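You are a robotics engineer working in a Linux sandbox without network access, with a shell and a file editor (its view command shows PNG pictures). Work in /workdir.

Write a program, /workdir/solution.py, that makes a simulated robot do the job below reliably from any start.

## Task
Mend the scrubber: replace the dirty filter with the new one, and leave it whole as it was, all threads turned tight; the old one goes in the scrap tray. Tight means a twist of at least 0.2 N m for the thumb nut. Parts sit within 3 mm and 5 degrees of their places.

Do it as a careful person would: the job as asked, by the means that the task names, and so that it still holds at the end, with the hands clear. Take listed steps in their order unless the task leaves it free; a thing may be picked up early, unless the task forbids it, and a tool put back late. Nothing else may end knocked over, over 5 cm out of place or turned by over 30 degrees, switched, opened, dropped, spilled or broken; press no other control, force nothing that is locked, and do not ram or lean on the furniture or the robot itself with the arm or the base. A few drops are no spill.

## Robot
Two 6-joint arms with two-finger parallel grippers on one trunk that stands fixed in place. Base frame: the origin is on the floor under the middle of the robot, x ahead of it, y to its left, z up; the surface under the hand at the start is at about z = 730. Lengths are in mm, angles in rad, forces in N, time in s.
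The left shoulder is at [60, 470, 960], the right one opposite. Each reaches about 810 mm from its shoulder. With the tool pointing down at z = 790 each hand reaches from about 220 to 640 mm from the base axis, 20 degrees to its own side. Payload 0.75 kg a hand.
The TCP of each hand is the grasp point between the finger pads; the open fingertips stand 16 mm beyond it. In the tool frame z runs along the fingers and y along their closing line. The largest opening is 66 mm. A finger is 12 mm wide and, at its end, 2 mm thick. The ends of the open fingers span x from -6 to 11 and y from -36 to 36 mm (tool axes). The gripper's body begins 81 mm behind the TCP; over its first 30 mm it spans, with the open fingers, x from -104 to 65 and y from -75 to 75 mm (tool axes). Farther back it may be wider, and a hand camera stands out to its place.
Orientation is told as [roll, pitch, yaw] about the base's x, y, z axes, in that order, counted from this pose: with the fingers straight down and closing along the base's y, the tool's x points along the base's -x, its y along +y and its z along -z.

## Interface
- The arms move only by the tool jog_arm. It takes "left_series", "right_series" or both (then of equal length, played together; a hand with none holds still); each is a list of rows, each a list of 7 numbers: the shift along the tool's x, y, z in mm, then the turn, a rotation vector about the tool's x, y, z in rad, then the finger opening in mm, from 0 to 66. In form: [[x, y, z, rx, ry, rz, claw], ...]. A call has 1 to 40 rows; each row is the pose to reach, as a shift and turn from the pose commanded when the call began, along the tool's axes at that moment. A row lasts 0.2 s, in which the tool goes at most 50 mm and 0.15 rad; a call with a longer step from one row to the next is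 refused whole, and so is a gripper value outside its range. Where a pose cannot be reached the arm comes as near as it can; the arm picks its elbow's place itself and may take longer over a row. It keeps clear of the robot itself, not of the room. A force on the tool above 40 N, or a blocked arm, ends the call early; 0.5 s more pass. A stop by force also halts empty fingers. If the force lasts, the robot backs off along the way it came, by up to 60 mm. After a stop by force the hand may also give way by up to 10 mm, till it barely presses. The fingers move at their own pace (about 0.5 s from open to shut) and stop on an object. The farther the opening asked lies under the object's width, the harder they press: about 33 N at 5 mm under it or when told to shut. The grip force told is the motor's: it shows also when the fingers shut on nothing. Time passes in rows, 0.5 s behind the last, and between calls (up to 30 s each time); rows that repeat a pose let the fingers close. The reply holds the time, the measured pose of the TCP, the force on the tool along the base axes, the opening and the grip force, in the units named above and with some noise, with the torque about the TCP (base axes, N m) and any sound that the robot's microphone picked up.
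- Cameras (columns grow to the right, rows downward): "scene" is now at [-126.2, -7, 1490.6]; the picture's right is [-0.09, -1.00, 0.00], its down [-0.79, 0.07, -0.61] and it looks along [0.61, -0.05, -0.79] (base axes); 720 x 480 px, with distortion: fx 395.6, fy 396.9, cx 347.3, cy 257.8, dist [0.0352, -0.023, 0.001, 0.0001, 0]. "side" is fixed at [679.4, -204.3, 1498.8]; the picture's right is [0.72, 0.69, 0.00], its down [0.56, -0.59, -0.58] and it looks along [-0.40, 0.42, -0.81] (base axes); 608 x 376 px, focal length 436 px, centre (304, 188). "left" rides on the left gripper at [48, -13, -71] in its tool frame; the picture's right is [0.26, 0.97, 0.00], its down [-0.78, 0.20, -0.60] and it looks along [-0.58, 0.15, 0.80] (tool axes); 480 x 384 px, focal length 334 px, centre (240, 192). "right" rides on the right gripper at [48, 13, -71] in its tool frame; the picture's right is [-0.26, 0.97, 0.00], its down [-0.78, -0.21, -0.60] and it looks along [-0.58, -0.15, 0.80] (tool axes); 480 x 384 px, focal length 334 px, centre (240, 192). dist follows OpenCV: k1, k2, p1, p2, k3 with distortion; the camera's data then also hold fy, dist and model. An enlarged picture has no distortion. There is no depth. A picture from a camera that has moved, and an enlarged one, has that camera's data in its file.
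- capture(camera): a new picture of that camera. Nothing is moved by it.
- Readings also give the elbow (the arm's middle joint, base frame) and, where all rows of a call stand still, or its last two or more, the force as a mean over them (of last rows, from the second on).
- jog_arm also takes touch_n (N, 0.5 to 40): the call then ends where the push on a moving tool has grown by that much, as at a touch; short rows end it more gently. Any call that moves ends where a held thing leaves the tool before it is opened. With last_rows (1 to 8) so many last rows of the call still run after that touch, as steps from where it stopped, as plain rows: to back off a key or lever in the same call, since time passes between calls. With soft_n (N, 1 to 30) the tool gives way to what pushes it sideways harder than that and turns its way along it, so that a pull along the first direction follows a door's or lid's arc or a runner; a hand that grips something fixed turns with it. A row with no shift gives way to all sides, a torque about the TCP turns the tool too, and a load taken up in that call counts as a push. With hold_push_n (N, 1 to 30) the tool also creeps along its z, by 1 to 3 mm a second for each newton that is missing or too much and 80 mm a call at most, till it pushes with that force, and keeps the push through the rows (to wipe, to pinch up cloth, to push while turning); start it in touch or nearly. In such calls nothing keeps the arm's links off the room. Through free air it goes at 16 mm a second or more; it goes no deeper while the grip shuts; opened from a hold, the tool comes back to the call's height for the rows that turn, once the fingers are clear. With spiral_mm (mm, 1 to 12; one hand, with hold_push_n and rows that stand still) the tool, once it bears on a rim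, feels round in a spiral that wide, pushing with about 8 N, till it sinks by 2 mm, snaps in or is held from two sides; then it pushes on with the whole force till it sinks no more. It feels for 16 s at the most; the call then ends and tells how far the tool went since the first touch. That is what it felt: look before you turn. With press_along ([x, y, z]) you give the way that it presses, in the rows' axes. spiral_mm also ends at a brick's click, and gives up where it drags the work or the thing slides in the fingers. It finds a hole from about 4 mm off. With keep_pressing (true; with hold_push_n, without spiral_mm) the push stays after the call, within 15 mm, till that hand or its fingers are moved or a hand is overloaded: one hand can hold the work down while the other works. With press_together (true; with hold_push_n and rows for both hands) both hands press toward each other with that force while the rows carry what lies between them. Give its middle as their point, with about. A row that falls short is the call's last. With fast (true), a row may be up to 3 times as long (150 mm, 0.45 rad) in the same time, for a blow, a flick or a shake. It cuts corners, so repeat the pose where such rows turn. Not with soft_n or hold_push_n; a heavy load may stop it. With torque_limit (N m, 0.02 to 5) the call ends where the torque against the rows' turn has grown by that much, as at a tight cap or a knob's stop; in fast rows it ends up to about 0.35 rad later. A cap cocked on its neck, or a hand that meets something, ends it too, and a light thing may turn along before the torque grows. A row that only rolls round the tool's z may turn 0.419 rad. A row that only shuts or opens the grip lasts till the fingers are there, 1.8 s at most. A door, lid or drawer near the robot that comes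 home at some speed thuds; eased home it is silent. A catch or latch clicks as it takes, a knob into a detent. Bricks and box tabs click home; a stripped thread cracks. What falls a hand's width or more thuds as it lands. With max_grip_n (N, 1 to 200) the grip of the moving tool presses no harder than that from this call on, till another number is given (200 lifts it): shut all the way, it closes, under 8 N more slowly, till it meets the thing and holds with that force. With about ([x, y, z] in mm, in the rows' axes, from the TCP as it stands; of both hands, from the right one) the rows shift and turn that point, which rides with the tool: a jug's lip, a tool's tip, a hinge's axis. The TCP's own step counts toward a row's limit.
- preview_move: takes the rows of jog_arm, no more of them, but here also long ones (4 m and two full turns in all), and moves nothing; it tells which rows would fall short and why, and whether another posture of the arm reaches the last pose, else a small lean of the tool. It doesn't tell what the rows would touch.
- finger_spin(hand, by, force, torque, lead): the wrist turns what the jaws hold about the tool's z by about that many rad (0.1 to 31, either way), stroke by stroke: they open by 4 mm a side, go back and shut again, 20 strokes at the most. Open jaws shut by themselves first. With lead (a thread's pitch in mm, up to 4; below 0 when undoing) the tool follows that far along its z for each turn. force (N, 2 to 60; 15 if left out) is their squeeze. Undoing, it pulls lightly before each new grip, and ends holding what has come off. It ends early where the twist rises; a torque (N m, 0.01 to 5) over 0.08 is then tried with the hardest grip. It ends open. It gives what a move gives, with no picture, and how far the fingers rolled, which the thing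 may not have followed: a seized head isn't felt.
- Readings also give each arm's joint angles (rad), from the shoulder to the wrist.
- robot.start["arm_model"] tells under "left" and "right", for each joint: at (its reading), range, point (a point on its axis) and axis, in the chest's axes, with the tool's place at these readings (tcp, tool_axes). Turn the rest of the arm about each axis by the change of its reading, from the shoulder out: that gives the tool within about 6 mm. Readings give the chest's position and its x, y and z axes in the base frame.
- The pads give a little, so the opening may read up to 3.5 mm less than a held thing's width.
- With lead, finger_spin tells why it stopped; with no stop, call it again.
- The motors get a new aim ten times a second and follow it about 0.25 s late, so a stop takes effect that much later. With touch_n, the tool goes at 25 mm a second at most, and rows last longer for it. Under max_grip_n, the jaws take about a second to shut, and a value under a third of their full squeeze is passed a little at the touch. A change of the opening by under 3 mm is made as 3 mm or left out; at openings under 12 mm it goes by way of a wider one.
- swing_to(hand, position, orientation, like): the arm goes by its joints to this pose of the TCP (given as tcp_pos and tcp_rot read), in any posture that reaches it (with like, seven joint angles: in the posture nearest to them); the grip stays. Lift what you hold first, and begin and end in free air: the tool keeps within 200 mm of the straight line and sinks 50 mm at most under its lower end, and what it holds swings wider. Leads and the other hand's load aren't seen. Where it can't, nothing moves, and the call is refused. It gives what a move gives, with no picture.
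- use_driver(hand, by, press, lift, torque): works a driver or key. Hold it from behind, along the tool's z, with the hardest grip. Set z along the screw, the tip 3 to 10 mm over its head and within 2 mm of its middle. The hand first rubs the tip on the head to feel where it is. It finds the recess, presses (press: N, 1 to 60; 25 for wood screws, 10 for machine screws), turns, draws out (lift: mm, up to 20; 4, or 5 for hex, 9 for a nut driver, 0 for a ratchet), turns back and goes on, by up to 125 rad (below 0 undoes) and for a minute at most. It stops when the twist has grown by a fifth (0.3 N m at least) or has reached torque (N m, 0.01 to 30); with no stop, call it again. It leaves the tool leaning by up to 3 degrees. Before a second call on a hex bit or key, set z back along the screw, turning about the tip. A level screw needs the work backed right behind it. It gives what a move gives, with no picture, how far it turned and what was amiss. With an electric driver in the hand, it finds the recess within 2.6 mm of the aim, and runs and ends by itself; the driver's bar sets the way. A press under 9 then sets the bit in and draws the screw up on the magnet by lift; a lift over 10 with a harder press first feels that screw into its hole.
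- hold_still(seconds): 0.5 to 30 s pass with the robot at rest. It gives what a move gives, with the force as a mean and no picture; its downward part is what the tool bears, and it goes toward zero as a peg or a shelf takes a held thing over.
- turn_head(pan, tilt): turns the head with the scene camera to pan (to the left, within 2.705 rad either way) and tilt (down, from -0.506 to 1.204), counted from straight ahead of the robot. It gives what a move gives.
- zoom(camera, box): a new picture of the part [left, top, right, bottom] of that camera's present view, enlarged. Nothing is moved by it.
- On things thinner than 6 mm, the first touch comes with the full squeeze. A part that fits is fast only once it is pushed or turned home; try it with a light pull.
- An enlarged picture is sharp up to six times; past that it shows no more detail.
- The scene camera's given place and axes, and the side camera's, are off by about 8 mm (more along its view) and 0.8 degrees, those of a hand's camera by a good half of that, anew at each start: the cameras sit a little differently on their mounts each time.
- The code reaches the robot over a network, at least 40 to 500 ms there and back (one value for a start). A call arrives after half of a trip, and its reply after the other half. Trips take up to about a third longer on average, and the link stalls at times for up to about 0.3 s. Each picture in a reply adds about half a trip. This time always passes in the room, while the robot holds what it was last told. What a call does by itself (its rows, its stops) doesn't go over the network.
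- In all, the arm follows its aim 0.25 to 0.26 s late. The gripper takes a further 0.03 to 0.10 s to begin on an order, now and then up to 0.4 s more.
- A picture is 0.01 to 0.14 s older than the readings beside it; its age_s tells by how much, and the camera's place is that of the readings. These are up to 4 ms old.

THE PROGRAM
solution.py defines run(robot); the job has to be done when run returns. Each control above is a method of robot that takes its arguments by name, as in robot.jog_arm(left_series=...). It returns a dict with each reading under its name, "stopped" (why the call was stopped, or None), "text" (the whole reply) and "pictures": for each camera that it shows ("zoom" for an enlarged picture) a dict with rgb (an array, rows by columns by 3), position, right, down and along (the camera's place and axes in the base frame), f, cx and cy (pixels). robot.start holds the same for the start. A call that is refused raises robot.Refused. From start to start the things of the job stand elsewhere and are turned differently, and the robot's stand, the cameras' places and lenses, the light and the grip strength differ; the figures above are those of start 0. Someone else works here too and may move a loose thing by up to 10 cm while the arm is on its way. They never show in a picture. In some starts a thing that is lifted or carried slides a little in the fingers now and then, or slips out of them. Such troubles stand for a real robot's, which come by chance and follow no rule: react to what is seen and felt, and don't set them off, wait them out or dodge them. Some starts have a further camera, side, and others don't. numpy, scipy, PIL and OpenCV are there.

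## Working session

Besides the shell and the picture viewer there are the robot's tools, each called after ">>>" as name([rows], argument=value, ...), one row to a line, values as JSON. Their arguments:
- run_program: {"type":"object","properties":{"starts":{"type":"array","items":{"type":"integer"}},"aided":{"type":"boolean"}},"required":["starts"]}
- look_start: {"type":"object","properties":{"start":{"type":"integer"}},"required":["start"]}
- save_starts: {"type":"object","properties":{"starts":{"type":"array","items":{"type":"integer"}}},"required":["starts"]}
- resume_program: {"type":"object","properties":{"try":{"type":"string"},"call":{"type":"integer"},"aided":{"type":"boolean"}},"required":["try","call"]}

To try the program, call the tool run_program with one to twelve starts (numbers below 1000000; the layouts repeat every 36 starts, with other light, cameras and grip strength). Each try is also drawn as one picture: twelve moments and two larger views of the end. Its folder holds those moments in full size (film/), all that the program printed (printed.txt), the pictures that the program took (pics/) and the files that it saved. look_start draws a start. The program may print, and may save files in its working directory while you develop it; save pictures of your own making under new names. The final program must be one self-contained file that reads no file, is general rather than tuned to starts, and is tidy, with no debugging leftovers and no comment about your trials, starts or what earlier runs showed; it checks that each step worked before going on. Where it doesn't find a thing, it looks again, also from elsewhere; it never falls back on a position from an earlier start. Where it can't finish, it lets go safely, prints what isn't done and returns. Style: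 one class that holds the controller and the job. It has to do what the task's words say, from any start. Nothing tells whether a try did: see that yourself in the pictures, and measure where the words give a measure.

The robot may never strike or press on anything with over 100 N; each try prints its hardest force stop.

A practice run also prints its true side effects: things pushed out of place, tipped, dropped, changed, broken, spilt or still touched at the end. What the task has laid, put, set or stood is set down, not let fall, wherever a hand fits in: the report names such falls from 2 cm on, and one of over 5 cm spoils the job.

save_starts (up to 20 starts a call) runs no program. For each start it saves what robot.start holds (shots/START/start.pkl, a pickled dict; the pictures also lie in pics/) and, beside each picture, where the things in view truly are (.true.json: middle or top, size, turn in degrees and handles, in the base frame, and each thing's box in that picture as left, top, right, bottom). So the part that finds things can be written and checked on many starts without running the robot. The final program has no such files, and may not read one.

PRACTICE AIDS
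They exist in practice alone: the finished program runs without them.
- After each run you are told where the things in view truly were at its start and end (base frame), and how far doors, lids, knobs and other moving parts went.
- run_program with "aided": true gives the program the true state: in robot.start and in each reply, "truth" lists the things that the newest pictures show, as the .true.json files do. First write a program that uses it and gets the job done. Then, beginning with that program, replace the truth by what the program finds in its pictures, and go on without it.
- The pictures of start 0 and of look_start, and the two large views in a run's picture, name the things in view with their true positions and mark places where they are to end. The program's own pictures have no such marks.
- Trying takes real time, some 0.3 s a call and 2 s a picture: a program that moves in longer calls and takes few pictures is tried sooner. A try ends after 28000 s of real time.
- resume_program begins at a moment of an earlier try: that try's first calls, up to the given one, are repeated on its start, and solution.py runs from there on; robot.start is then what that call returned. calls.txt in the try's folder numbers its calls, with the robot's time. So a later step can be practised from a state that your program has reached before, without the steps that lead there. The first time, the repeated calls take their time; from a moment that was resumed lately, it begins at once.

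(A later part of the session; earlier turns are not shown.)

```bash
cd /workdir; ls -R runs/003_start0; cut -c1-600 runs/003_start0/printed.txt; cat runs/003_start0/calls.txt | cut -c1-200
```

```text
runs/003_start0:
calls.txt
film
film.png
pics
printed.txt
solution.py

runs/003_start0/film:
00_0s.png
01_0s.png
02_5s.png
03_5s.png
04_5s.png
05_5s.png
06_12s.png
07_12s.png
08_12s.png
09_12s.png
10_12s.png
11_12s.png

runs/003_start0/pics:
000_left.json
000_left.png
000_right.json
000_right.png
000_scene.json
000_scene.png
000_side.json
000_side.png
002_zoom.json
002_zoom.png
003_zoom.json
003_zoom.png
004_zoom.json
004_zoom.png
005_zoom.json
005_zoom.png
007_zoom.json
007_zoom.png
008_zoom.json
008_zoom.png
009_zoom.json
009_zoom.png
010_left.json
010_left.png
011_zoom.json
011_zoom.png
012_zoom.json
012_zoom.png
time: 2.5
left_tcp_pos: [337.6, 247.1, 1097.4]
left_tcp_rot: [0.007, 0.005, -0.004]
left_wrist_force: [-1.2, 1.5, -0.4]
left_moment: [-0.01, 0.07, -0.03]
left_finger_gap: 66.0
left_grasp_force: 0.0
left_joint angles: [0.677, 0.002, 0.0, 1.443, -0.002, 1.705, 0.674]
left_elbow: [107.0, 432.0, 1260.1]
right_tcp_pos: [349.9, -263.6, 1044.0]
right_tcp_rot: [-0.005, 0.01, 0.002]
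right_wrist_force: [4.3, 3.1, 0.7]
right_moment: [0.06, -0.11, 0.0]
right_finger_gap: 66.0
right_grasp_force: 0.0
right_joint angles: [0.618, -0.002, 0.0, 1.628, 0.002, 1.529, 0.614]
right_elbow: [107.8, -436.0, 1260.2]
right joints allow a turn about the tool's z of: [2.443, -3.665]
chest position: [0.0, 0.0, 960.0]
chest axes: [[1.0, 0.0, 0.0], [0.0, 1.0, 0.0], [0.0, 0.0, 1.0]]
head pan, tilt: [-0.086, 0.915]
dict_keys(['stopped', 'text', 'time', 'left_tcp_pos', 'left_tcp_rot', 'left_wrist_force', 'left_moment', 'left_finger_gap', 'left_grasp_force', 'left_joint angles', 'left_elbow', 'right_tcp_pos', 'right_tcp_rot', 'right_wrist_force', 'right_moment', 'right_finger_gap', 'right_grasp_force', 'right_joint angles', 'right_elbow', "right joints allow a turn about the tool's z of", 'chest position', 'chest axes', 'head pan, tilt', 'truth', 'pictures']) dict_keys([])
3.14 times; it has an f, cx and cy of its own
{'position': array([-126.2,   -7. , 1490.6]), 'right': array([-0.0858, -0.9963,  0.    ]), 'down': array([-0.7898,  0.068 , -0.6096]), 'along': array([ 0.6073, -0.0523, -0.7927]), 'f': 1240.5, 'cx': 584.9, 'cy': 522.0, 'age_s': 0.082} (482, 720, 3)
taken
dict_keys(['stopped', 'text', 'taken', 'truth', 'pictures'])
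{'position': array([ 290.4,  234.2, 1169.2]), 'right': array([-0.2531,  0.9674,  0.0082]), 'down': array([0.7793, 0.1988, 0.5942]), 'along': array([ 0.5733,  0.1568, -0.8043]), 'f': 1335.1, 'cx': 960.0, 'cy': 768.0, 'age_s': 0.096} (384, 480, 3)
{'position': array([ 290.4,  234.2, 1169.2]), 'right': array([-0.253 ,  0.9674,  0.0081]), 'down': array([0.7792, 0.1988, 0.5943]), 'along': array([ 0.5734,  0.1567, -0.8042]), 'f': 333.8, 'cx': 240.0, 'cy': 192.0, 'age_s': 0.086} (384, 480, 3)
{'stopped': None, 'text': 'every row is in reach', 'every row is in reach': '', 'truth': [{'name': 'filter', 'centre': [361.0, -36.0, 748.0], 'size': [92.0, 54.0, 18.0], 'yaw': -140.0, 'tilt': 0, 'foot_top_z': [739.0, 757.0]}, {'name': 'carbon cartridge', 'centre': [380.0, 85.0, 796.0], 'size': [92.0, 54.0, 22.0], 'yaw': -90.0, 'tilt': 0, 'foot_top_z': [785.0, 807.0]}, {'name': 'scrubber fan', 'centre': [380.0, 85.0, 815.0], 'size': [92.0, 54.0, 16.0], 'yaw': -90.0, 'tilt': 0, 'foot_top_z': [807.0, 823.0]}, {'name': 'thumb nut', 'centre': [380.0, 121.0, 829.0], 'size': [26.0, 26.0, 13.0], 'yaw
{'stopped': None, 'text': 'time: 11.6\nleft_tcp_pos: [337.7, 246.9, 1097.5]\nleft_tcp_rot: [0.007, 0.005, -0.004]\nleft_wrist_force: [1.4, -1.4, 1.1]\nleft_mean force: [0.22, 0.08, 0.06]\nleft_moment: [0.0, 0.01, -0.02]\nleft_finger_gap: 66.0\nleft_grasp_force: 0.1\nleft_joint angles: [0.679, 0.003, 0.0, 1.443, -0.002, 1.705, 0.674]\nleft_elbow: [107.0, 432.0, 1260.1]\nright_tcp_pos: [348.6, -266.0, 1044.4]\nright_tcp_rot: [-0.009, 0.016, 0.0]\nright_wrist_force: [2.3, 2.2, 0.0]\nright_mean force: [2.28, 2.07, -0.17]\nright_moment: [0.04, -0.1, 0.02]\nright_finger_gap: 66.0\nright_grasp_force:
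['Refused', '__class__', '__delattr__', '__dict__', '__dir__', '__doc__', '__eq__', '__firstlineno__', '__format__', '__ge__', '__getattr__', '__getattribute__', '__getstate__', '__gt__', '__hash__', '__init__', '__init_subclass__', '__le__', '__lt__', '__module__', '__ne__', '__new__', '__reduce__', '__reduce_ex__', '__repr__', '__setattr__', '__sizeof__', '__static_attributes__', '__str__', '__subclasshook__', '__weakref__', '_answer', '_n', 'start']
1 2.5 s jog_arm
2 2.9 s zoom
3 3.7 s zoom
4 4.4 s zoom
5 5.1 s zoom
6 5.8 s zoom
7 6.5 s zoom
8 7.2 s zoom
9 7.9 s capture
10 8.6 s zoom
11 9.3 s zoom
12 10.1 s preview_move
13 11.6 s hold_still
```

View /workdir/runs/003_start0/pics/002_zoom.png

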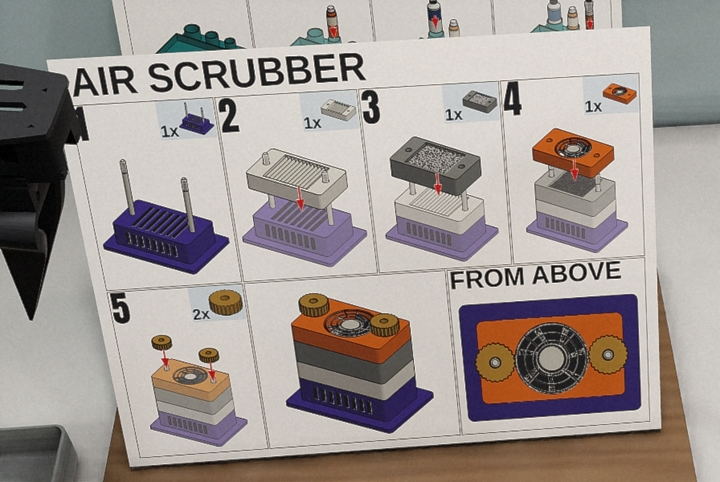

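View /workdir/runs/003_start0/pics/008_zoom.png

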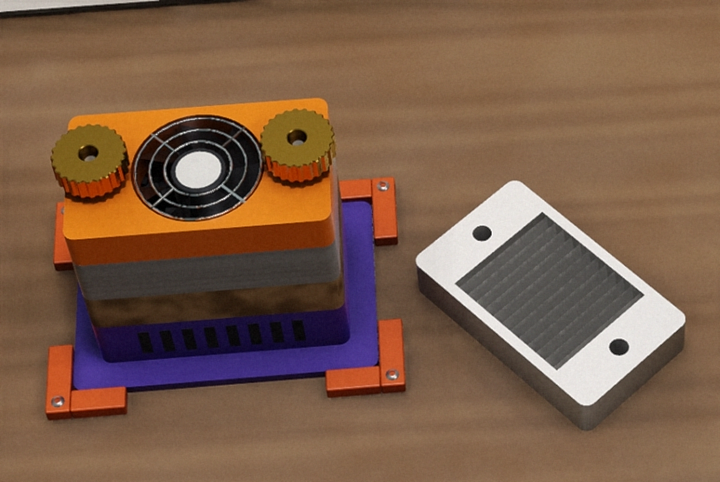

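View /workdir/runs/003_start0/pics/009_zoom.png

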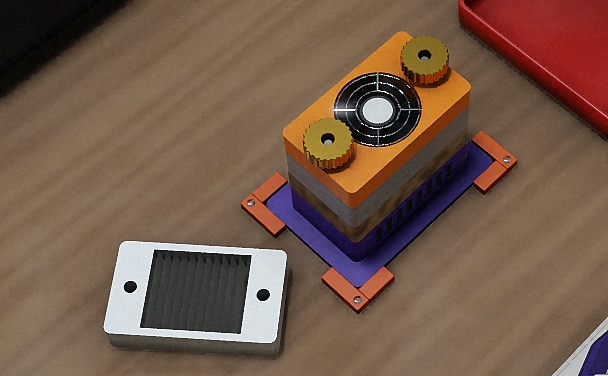

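```bash
cd /workdir/runs/003_start0/pics; python3 -c "
import cv2,numpy as np
ims=[cv2.imread(f'00{i}_zoom.png') for i in (3,4,5,7)]
print([i.shape for i in ims])
ims=[cv2.resize(i,(720,490)) for i in ims]
cv2.imwrite('/tmp/a.png',np.vstack([np.hstack(ims[:2]),np.hstack(ims[2:])]))
"
```

```text
[(482, 720, 3), (482, 720, 3), (482, 720, 3), (482, 720, 3)]
```

View /tmp/a.png

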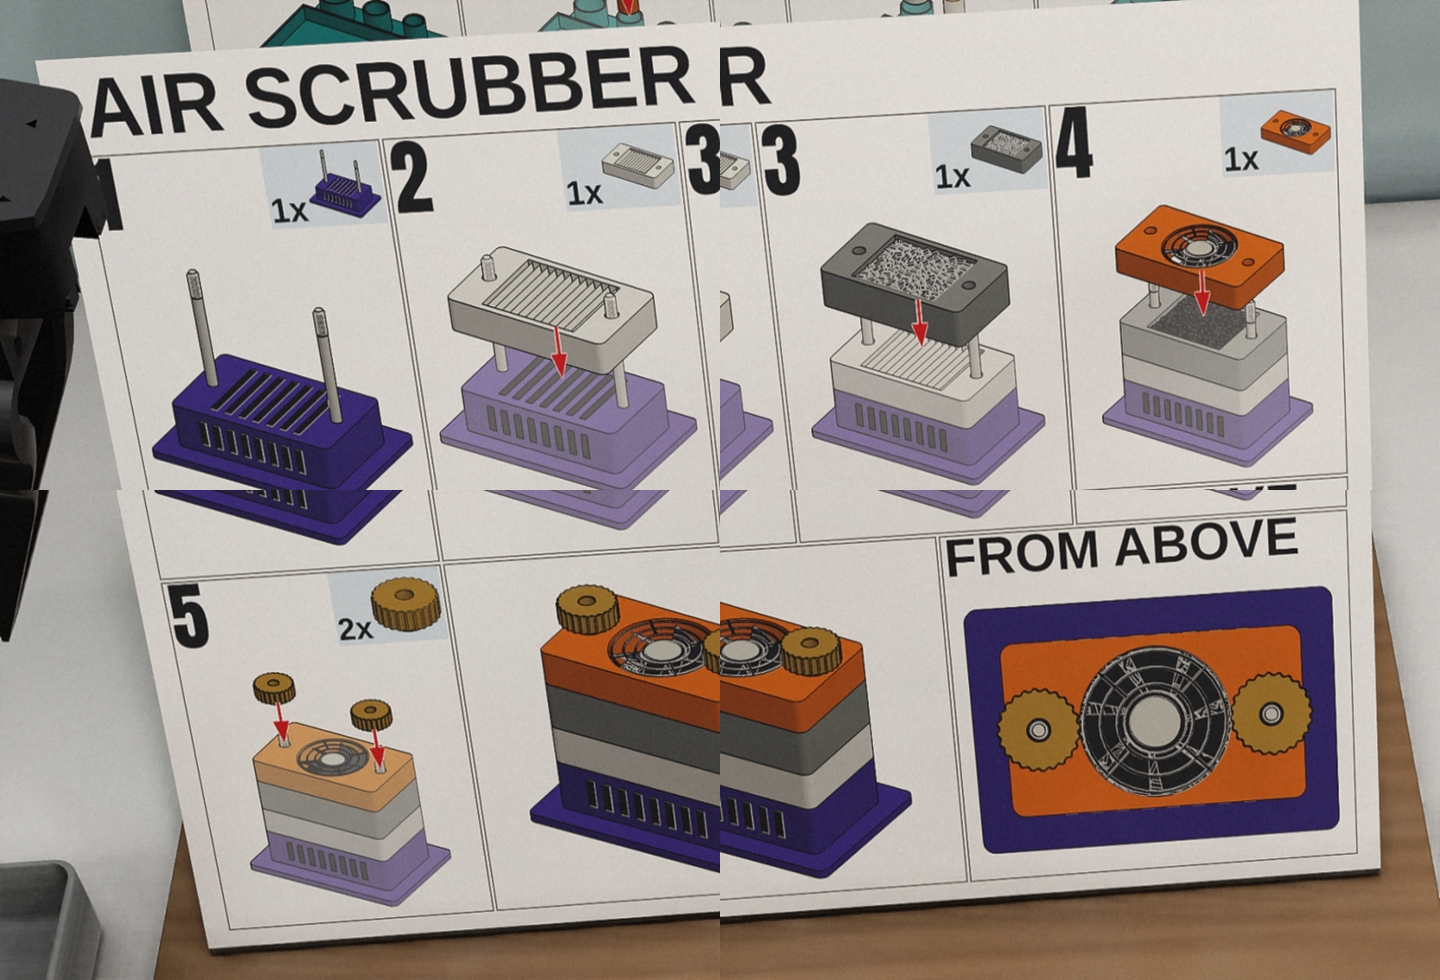

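```bash
mkdir -p /workdir/dev; cd /workdir/dev; cat > base.py <<'EOF'
import numpy as np, pickle, cv2
from scipy.spatial.transform import Rotation as Rot
R0=np.diag([-1.,1,-1])
def rpy(r,p,y): return Rot.from_euler('xyz',[r,p,y]).as_matrix()@R0
class Dev:
    def __init__(s,robot):
        s.r=robot; s.last=robot.start; s.log=[('start',{},robot.start)]; s.truth=robot.start.get('truth')
    def call(s,name,**k):
        r=getattr(s.r,name)(**k)
        s.log.append((name,k,r))
        if 'left_tcp_pos' in r: s.last=r
        if 'truth' in r: s.truth=r['truth']
        if r.get('stopped'): print('STOP',name,r['stopped'])
        return r
    def pose(s,h):
        return np.array(s.last[h+'_tcp_pos']), rpy(*s.last[h+'_tcp_rot'])
    def rel(s,h,dp,dr=np.zeros(3),gap=66,step=25,astep=0.12,hold=0,**k):
        p,R=s.pose(h)
        n=int(max(1,np.ceil(np.linalg.norm(dp)/step),np.ceil(np.linalg.norm(dr)/astep)))
        rows=[list(map(float,np.r_[R.T@dp*i/n,R.T@dr*i/n,gap])) for i in range(1,n+1)]
        rows+= [rows[-1]]*hold
        return s.call('jog_arm',**{h+'_series':rows},**k)
    def goto(s,h,p,R,gap=66,n=1,**k):
        for i in range(n):
            p0,Rn=s.pose(h)
            r=s.rel(h,np.array(p)-p0,Rot.from_matrix(R@Rn.T).as_rotvec(),gap,**k)
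        return r
    def err(s,h,p,R):
        p0,Rn=s.pose(h)
        return np.round(p0-p,1), np.round(np.degrees(Rot.from_matrix(Rn@R.T).as_rotvec()),2)
    def thing(s,n): return [t for t in s.truth if t['name']==n]
    def save(s): pickle.dump(s.log,open('log.pkl','wb'))
EOF
cat > e1.py <<'EOF'
def run(robot):
    d=Dev(robot)
    c=np.array(d.thing('air scrubber base')[0]['centre'])
    try:
        d.goto('right',[330,-300,1000],rpy(0,0,0))
        for yaw,off in [(0,(0,0,950)),(0,(0,0,880)),(1.57,(0,0,950)),(1.57,(0,0,900)),(1.57,(0,0,865)),(1.57,(0,-30,865)),(1.57,(-30,0,865)),(1.57,(0,30,865)),(1.57,(0,0,865)),(0.8,(0,0,880)),(-0.8,(0,0,880)),(-1.57,(0,0,880)),(-1.57,(0,0,865)),(-1.57,(0,30,865)),(-1.57,(-60,0,900)),(-1.57,(0,0,865))]:
            p=np.array([c[0]+off[0],c[1]+off[1],off[2]]);R=rpy(0,0,yaw)
            for k in range(2):
                r=d.goto('left',p,R); print(yaw,off,d.err('left',p,R),r['left_wrist_force'],r['time'])
            r=d.call('hold_still',seconds=0.5); print('   held',d.err('left',p,R))
            d.call('capture',camera='left')
        for ax in range(3):
          for st in [1,1,1,1,1,1,-1,-1,-1,-1,-1,-1,-1,-1]:
            p0,R0_=d.pose('left'); dp=np.zeros(3); dp[ax]=st
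            r=d.rel('left',dp); print(ax,st,d.err('left',p0,R0_),r['left_wrist_force'])
        d.call('capture',camera='left')
        for g in (66,54,40,26,10,0):
            r=d.rel('left',np.zeros(3),gap=g,hold=2); print(g,r['left_finger_gap'],r['left_grasp_force'])
            d.call('capture',camera='left')
    finally: d.save()
EOF
cat base.py e1.py > ../solution.py
```

```text
(no output)
```

>>> run_program(starts=[0], aided=true)

```text
start 0: the program ran to its end; ended at 157 s after 120 calls; force stops 0; side effects: none; picture: runs/004_start0/film.png
truly, at the start (base frame, mm): filter middle [361.0, -36.0, 748.0], turned -140.0 degrees; carbon cartridge middle [380.0, 85.0, 796.0], turned -90.0 degrees; scrubber fan middle [380.0, 85.0, 815.0], turned -90.0 degrees; thumb nut middle [380.0, 121.0, 829.0], turned -90.0 degrees; thumb nut middle [380.0, 49.0, 829.0], turned -90.0 degrees; dirty filter middle [380.0, 85.0, 776.0], turned -90.0 degrees; scrap top [400.0, 250.0, 743.0], turned -90.0 degrees; air scrubber base middle [380.0, 85.0, 785.0], turned -90.0 degrees; air scrubber project board middle [445.0, 85.0, 737.0], turned -90.0 degrees; round dusting brush middle [502.0, -215.0, 773.0], turned -90.0 degrees; cleaning caddy middle [325.0, -271.0, 747.0], turned -90.0 degrees; scrubber leaflet middle [624.0, 85.0, 872.0], turned -90.0 degrees; pump spray bottle middle [290.0, 367.0, 785.0], turned -90.0 degrees; scrap tray middle [400.0, 250.0, 751.0], turned -90.0 degrees; bed adhesive stick middle [290.0, 433.0, 773.0], turned -90.0 degrees; adhesive cap middle [222.0, 365.0, 742.0], turned -90.0 degrees
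truly, at the end (base frame, mm): filter middle [361.0, -36.0, 748.0], turned -140.0 degrees; carbon cartridge middle [380.0, 85.0, 796.0], turned -90.0 degrees; scrubber fan middle [380.0, 85.0, 815.0], turned -90.0 degrees; thumb nut middle [380.0, 121.0, 829.0], turned -90.0 degrees; thumb nut middle [380.0, 49.0, 829.0], turned -90.0 degrees; dirty filter middle [380.0, 85.0, 776.0], turned -90.0 degrees; scrap top [400.0, 250.0, 743.0], turned -90.0 degrees; air scrubber base middle [380.0, 85.0, 785.0], turned -90.0 degrees; air scrubber project board middle [445.0, 85.0, 737.0], turned -90.0 degrees; scrap tray middle [400.0, 250.0, 751.0], turned -90.0 degrees; scrubber leaflet middle [624.0, 85.0, 872.0], turned -90.0 degrees; cleaning caddy middle [325.0, -271.0, 747.0], turned -90.0 degrees; round dusting brush middle [502.0, -215.0, 773.0], turned -90.0 degrees; motor lead plug middle [388.0, -457.0, 735.0], turned -90.0 degrees; pump spray bottle middle [290.0, 367.0, 785.0], turned -90.0 degrees; switch lead plug middle [276.0, -497.0, 735.0], turned 180.0 degrees
 2.1]
0 -1 (array([-0.8,  0.3, -1. ]), array([0., 0., 0.])) [3.5, -2.2, 1.1]
0 -1 (array([-1. ,  0.5, -1.3]), array([ 0.23,  0.11, -0.  ])) [2.8, -2.7, 0.7]
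0 -1 (array([-1. , -0.2, -0.7]), array([0.06, 0.11, 0.  ])) [2.4, -3.5, 1.4]
0 -1 (array([-2.1,  1. , -2. ]), array([0.23, 0.17, 0.  ])) [2.5, -3.7, 0.8]
1 1 (array([-0.6,  0.3, -1. ]), array([0., 0., 0.])) [3.3, -3.9, 1.2]
1 1 (array([-0.4,  0.8, -0.8]), array([0.11, 0.11, 0.  ])) [3.6, -4.4, 0.9]
1 1 (array([-0.5,  0.9, -1.7]), array([0.06, 0.06, 0.  ])) [3.5, -4.9, -0.4]
1 1 (array([-0.1,  0.2, -0.1]), array([ 0.11, -0.  , -0.  ])) [3.2, -4.5, -0.3]
1 1 (array([ 0.3,  0.7, -0.3]), array([0.  , 0.06, 0.06])) [4.5, -5.6, 1.3]
1 1 (array([-0.9,  1.6, -1.7]), array([0.23, 0.17, 0.06])) [4.2, -4.9, -0.6]
1 -1 (array([-0.1,  0.2,  0. ]), array([0., 0., 0.])) [2.3, -2.8, -0.3]
1 -1 (array([0. , 0. , 0.1]), array([0., 0., 0.])) [0.7, -0.9, -0.1]
1 -1 (array([ 0.1, -0.1,  0.2]), array([-0.11,  0.  ,  0.  ])) [0.2, 1.1, -1.2]
1 -1 (array([ 0.9, -1.1,  1.7]), array([-0.11, -0.23, -0.06])) [-3.1, 3.5, -1.1]
1 -1 (array([ 0.5, -1.1,  1.6]), array([-0.17, -0.06, -0.  ])) [-2.8, 3.1, -1.4]
1 -1 (array([ 0.1, -0.3,  0.3]), array([0., 0., 0.])) [-3.4, 2.9, -1.9]
1 -1 (array([-0.1, -1.2,  0.8]), array([-0.11, -0.11, -0.06])) [-3.4, 4.2, -0.7]
1 -1 (array([ 0.7, -1.1,  2.3]), array([-0.11, -0.11, -0.  ])) [-3.1, 4.4, -0.5]
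2 1 (array([-0.5, -0.6,  0.2]), array([0., 0., 0.])) [-1.3, 2.7, -1.3]
2 1 (array([ 0. , -0.1,  0.2]), array([0., 0., 0.])) [0.0, 1.8, -0.2]
2 1 (array([-0.4,  0.3,  0.1]), array([0.11, 0.11, 0.  ])) [-1.6, 2.7, -1.3]
2 1 (array([-0.1,  0. ,  0.2]), array([0., 0., 0.])) [-0.8, 1.4, -0.3]
2 1 (array([ 0. , -0.1,  0.2]), array([0., 0., 0.])) [-0.7, 1.1, -1.3]
2 1 (array([-0.5,  0.5,  0.2]), array([0.23, 0.11, 0.  ])) [-2.1, 2.5, -1.4]
2 -1 (array([ 0.1, -0.4,  0.2]), array([-0.11,  0.  , -0.  ])) [-1.0, 3.1, -1.0]
2 -1 (array([ 0.1, -0.2,  0.3]), array([0., 0., 0.])) [-1.1, 2.0, 0.0]
2 -1 (array([ 0.1, -0.3,  0.1]), array([-0.  , -0.11, -0.  ])) [-1.5, 1.8, -1.0]
2 -1 (array([ 0.1, -0.6,  0.1]), array([-0.23, -0.11, -0.  ])) [1.4, -0.1, 0.6]
2 -1 (array([0., 0., 0.]), array([0., 0., 0.])) [0.8, -0.3, 0.3]
2 -1 (array([ 0. , -0.1,  0. ]), array([0., 0., 0.])) [-1.1, 0.1, 0.0]
2 -1 (array([ 0.6, -0.6,  0.2]), array([-0.17, -0.17, -0.  ])) [0.8, -1.1, 1.4]
2 -1 (array([ 0.2, -0.2, -0.2]), array([-0.11,  0.  ,  0.  ])) [1.0, -0.9, 0.9]
66 66.0 0.1
54 54.1 0.1
40 40.1 0.0
26 25.8 0.1
10 9.9 0.1
0 0.0 25.9
```

```bash
cd /workdir/runs/004_start0; ls . pics | head -80 | tr '\n' ' '; sed 's/array//g' printed.txt | head -62
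```

```text
.: calls.txt film film.png log.pkl pics printed.txt solution.py  pics: 000_left.json 000_left.png 000_right.json 000_right.png 000_scene.json 000_scene.png 000_side.json 000_side.png 006_left.json 006_left.png 011_left.json 011_left.png 016_left.json 016_left.png 021_left.json 021_left.png 026_left.json 026_left.png 031_left.json 031_left.png 035_left.json 035_left.png 040_left.json 040_left.png 045_left.json 045_left.png 050_left.json 050_left.png 055_left.json 055_left.png 060_left.json 060_left.png 065_left.json 065_left.png 070_left.json 070_left.png 075_left.json 075_left.png 080_left.json 080_left.png 131_left.json 131_left.png 133_left.json 133_left.png 135_left.json 135_left.png 137_left.json 137_left.png 140_left.json 140_left.png 142_left.json 142_left.png 144_left.json 144_left.png 0 (0, 0, 950) (([-1.6,  5. ,  1.6]), ([ 0.52,  0.11, -0.23])) [-4.6, 4.8, -1.6] 5.7
0 (0, 0, 950) (([ 1.4, -0.5, -0.1]), ([0.  , 0.  , 0.23])) [-4.4, 6.1, -1.1] 7.0
   held (([ 1.6, -1. ,  0. ]), ([-0.11, -0.11,  0.23]))
0 (0, 0, 880) (([ 2. , -5.9,  5.9]), ([-0.69, -0.57,  0.17])) [1.2, -0.4, 2.8] 10.9
0 (0, 0, 880) (([-0.4, -2.6, -0.6]), ([ 0.  ,  0.  , -0.23])) [0.7, -0.5, 2.8] 12.1
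   held (([-1. , -1.7, -1.7]), ([ 0.11,  0.11, -0.23]))
1.57 (0, 0, 950) (([ -1.3,   3.9, -25.4]), ([ 2.01,  1.88, -0.43])) [-0.4, -0.1, -2.8] 18.0
1.57 (0, 0, 950) (([ 0. ,  1.5, -0.7]), ([0.11, 0.  , 0.52])) [-0.3, -0.3, -3.4] 19.4
   held (([0.2, 1.4, 0. ]), ([ 0.  , -0.11,  0.52]))
1.57 (0, 0, 900) (([ 3.5, -3.6, 26.8]), ([-2.  , -1.78,  0.49])) [1.4, -1.4, 1.8] 23.2
1.57 (0, 0, 900) (([ 0.4, -0.3, -0.9]), ([-0.11, -0.17,  0.11])) [-0.4, 1.2, 0.9] 24.6
   held (([-0.1, -0.2, -2.4]), ([ 0.  , -0.11,  0.11]))
1.57 (0, 0, 865) (([-1. , -0.2,  1.9]), ([ 0.  ,  0.11, -0.34])) [-0.1, -1.0, 1.4] 28.2
1.57 (0, 0, 865) (([-0.3,  0. , -1.3]), ([ 0.  ,  0.23, -0.34])) [0.3, -0.1, 2.3] 29.4
   held (([-0.3,  0.1, -2.6]), ([ 0.  ,  0.11, -0.34]))
1.57 (0, -30, 865) (([-0.3,  3.5, -2.6]), ([0.17, 0.29, 0.06])) [-4.3, 6.3, -0.1] 33.1
1.57 (0, -30, 865) (([-0.4, -0.3,  0. ]), ([0.17, 0.  , 0.17])) [-4.0, 6.6, -0.7] 34.4
   held (([-0.3, -1.2,  0.9]), ([ 0.17, -0.  ,  0.06]))
1.57 (-30, 0, 865) (([  0.3,   0.6, -16.7]), ([1.49, 1.03, 0.07])) [3.9, -5.8, -1.0] 38.1
1.57 (-30, 0, 865) (([-0.4, -0.2,  0.6]), ([-0.11, -0.23,  0.  ])) [3.5, -5.3, 0.4] 39.3
   held (([-0.5, -0.2,  1. ]), ([-0.11, -0.23,  0.  ]))
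1.57 (0, 30, 865) (([-1.8, -1.5, -1. ]), ([-0.11,  0.17, -0.06])) [5.4, -5.7, -0.4] 43.0
1.57 (0, 30, 865) (([ 0.2,  0.7, -1.2]), ([-0.23,  0.29, -0.06])) [3.8, -4.8, -1.3] 44.2
   held (([ 0.2,  0.9, -0.9]), ([-0.23,  0.29, -0.06]))
1.57 (0, 0, 865) (([ 1.3,  1.4, 18.3]), ([-1.32, -1.14, -0.04])) [-4.6, 5.0, -1.0] 47.8
1.57 (0, 0, 865) (([-0.3,  0.8,  1. ]), ([ 0.23, -0.11, -0.06])) [-5.3, 5.5, -0.9] 49.0
   held (([-0.1,  0.3,  0.5]), ([ 0.23, -0.11, -0.06]))
0.8 (0, 0, 880) (([-1.2,  0.1, -9.1]), ([0.76, 0.38, 0.86])) [-3.2, 3.8, -1.6] 53.6
0.8 (0, 0, 880) (([-1.7, -0.1, -8.6]), ([ 0.72,  0.74, -0.52])) [1.1, -1.1, -1.2] 54.9
   held (([-1.5, -0.2, -8.2]), ([ 0.64,  0.65, -0.52]))
-0.8 (0, 0, 880) (([ 1.3, -0.4, -1.5]), ([ 0.08, -0.08, -0.06])) [4.8, -7.0, -0.4] 61.0
-0.8 (0, 0, 880) (([ 0.6, -0.3,  0.4]), ([-0.08, -0.08, -0.17])) [2.8, -3.1, -2.0] 62.2
   held (([0.1, 0. , 0.9]), ([-0.08,  0.08, -0.17]))
-1.57 (0, 0, 880) (([0.3, 0. , 1.4]), ([-0.11, -0.12,  0.63])) [2.6, -2.4, -1.0] 66.8
-1.57 (0, 0, 880) (([-0.2, -0.3,  1.6]), ([-0.29,  0.  , -0.46])) [3.1, -4.3, -1.0] 68.1
   held (([-0.2, -0.2,  1.8]), ([-0.29,  0.  , -0.46]))
-1.57 (0, 0, 865) (([ 2.3, -1. , 12.5]), ([-0.92, -0.8 , -0.05])) [1.8, -2.1, 1.1] 71.6
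-1.57 (0, 0, 865) (([ 1.7, -1.1,  5.5]), ([-0.63, -0.63, -0.05])) [1.0, -1.5, 3.3] 72.8
   held (([ 1.3, -1. ,  5. ]), ([-0.63, -0.63, -0.05]))
-1.57 (0, 30, 865) (([ -3.6,   0.8, -18.3]), ([ 1.78,  1.49, -0.03])) [5.1, -5.6, -1.7] 76.4
-1.57 (0, 30, 865) (([ 0.1,  0.9, -0.8]), ([ 0.11,  0.  , -0.06])) [4.7, -4.7, -0.5] 77.6
   held (([ 0.1,  1.1, -0.5]), ([ 0.11,  0.  , -0.06]))
-1.57 (-60, 0, 900) (([2.2, 0. , 1. ]), ([-0.29, -0.29, -0.06])) [4.0, -5.9, -0.3] 81.6
-1.57 (-60, 0, 900) (([0. , 1.1, 0.9]), ([ 0.11, -0.11, -0.06])) [3.3, -4.6, -1.5] 82.8
   held (([-0.3,  1.4,  1.2]), ([ 0.11,  0.  , -0.06]))
-1.57 (0, 0, 865) (([-4.3,  0. , 12.1]), ([-0.91, -0.69,  0.35])) [-4.3, 5.1, 0.3] 86.8
-1.57 (0, 0, 865) (([ 1.8, -2.2,  0.8]), ([-0.23, -0.11, -0.06])) [-4.3, 5.4, -0.4] 88.1
   held (([ 2. , -2.3,  0.9]), ([-0.23, -0.11, -0.06]))
0 1 (([ 0.5,  0.3, -0.2]), ([-0.  ,  0.  , -0.11])) [-3.3, 2.4, 0.8]
0 1 (([1. , 0. , 0.3]), ([ 0.  ,  0.11, -0.  ])) [-5.6, 5.9, -0.5]
0 1 (([ 1.2,  0. , -0.7]), ([-0.  , -0.11,  0.  ])) [-4.8, 6.1, 0.4]
0 1 (([ 1. , -0.1,  0.5]), ([0., 0., 0.])) [-5.2, 5.9, 0.1]
0 1 (([ 1.1, -0.2,  0. ]), ([0., 0., 0.])) [-5.0, 6.1, -0.1]
0 1 (([ 1.1,  0.3, -0.4]), ([0., 0., 0.])) [-4.9, 5.4, 0.1]
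0 -1 (([ 0.2, -0.1,  0.1]), ([0., 0., 0.])) [-2.7, 3.7, 0.3]
0 -1 (([ 0.1, -0.1,  0. ]), ([0., 0., 0.])) [0.2, -0.4, 0.6]
0 -1 (([-0.9, -0.4, -0.1]), ([ 0.06, -0.  , -0.06])) [0.8, -0.8, 0.4]
0 -1 (([-0.5,  0.1, -0.5]), ([ 0.06,  0.11, -0.  ])) [2.5, -2.1, 2.1]
0 -1 (([-0.8,  0.3, -1. ]), ([0., 0., 0.])) [3.5, -2.2, 1.1]
0 -1 (([-1. ,  0.5, -1.3]), ([ 0.23,  0.11, -0.  ])) [2.8, -2.7, 0.7]
0 -1 (([-1. , -0.2, -0.7]), ([0.06, 0.11, 0.  ])) [2.4, -3.5, 1.4]
0 -1 (([-2.1,  1. , -2. ]), ([0.23, 0.17, 0.  ])) [2.5, -3.7, 0.8]
```

```bash
cd /workdir/runs/004_start0/pics; python3 -c "
import cv2,numpy as np
ims=[cv2.imread(f'{i:03d}_left.png') for i in (6,11,21,26,31,35,50,65,135,137,140,144)]
cv2.imwrite('/tmp/a.png',np.vstack([np.hstack(ims[r*4:r*4+4]) for r in range(3)]))
"
```

```text
(no output)
```

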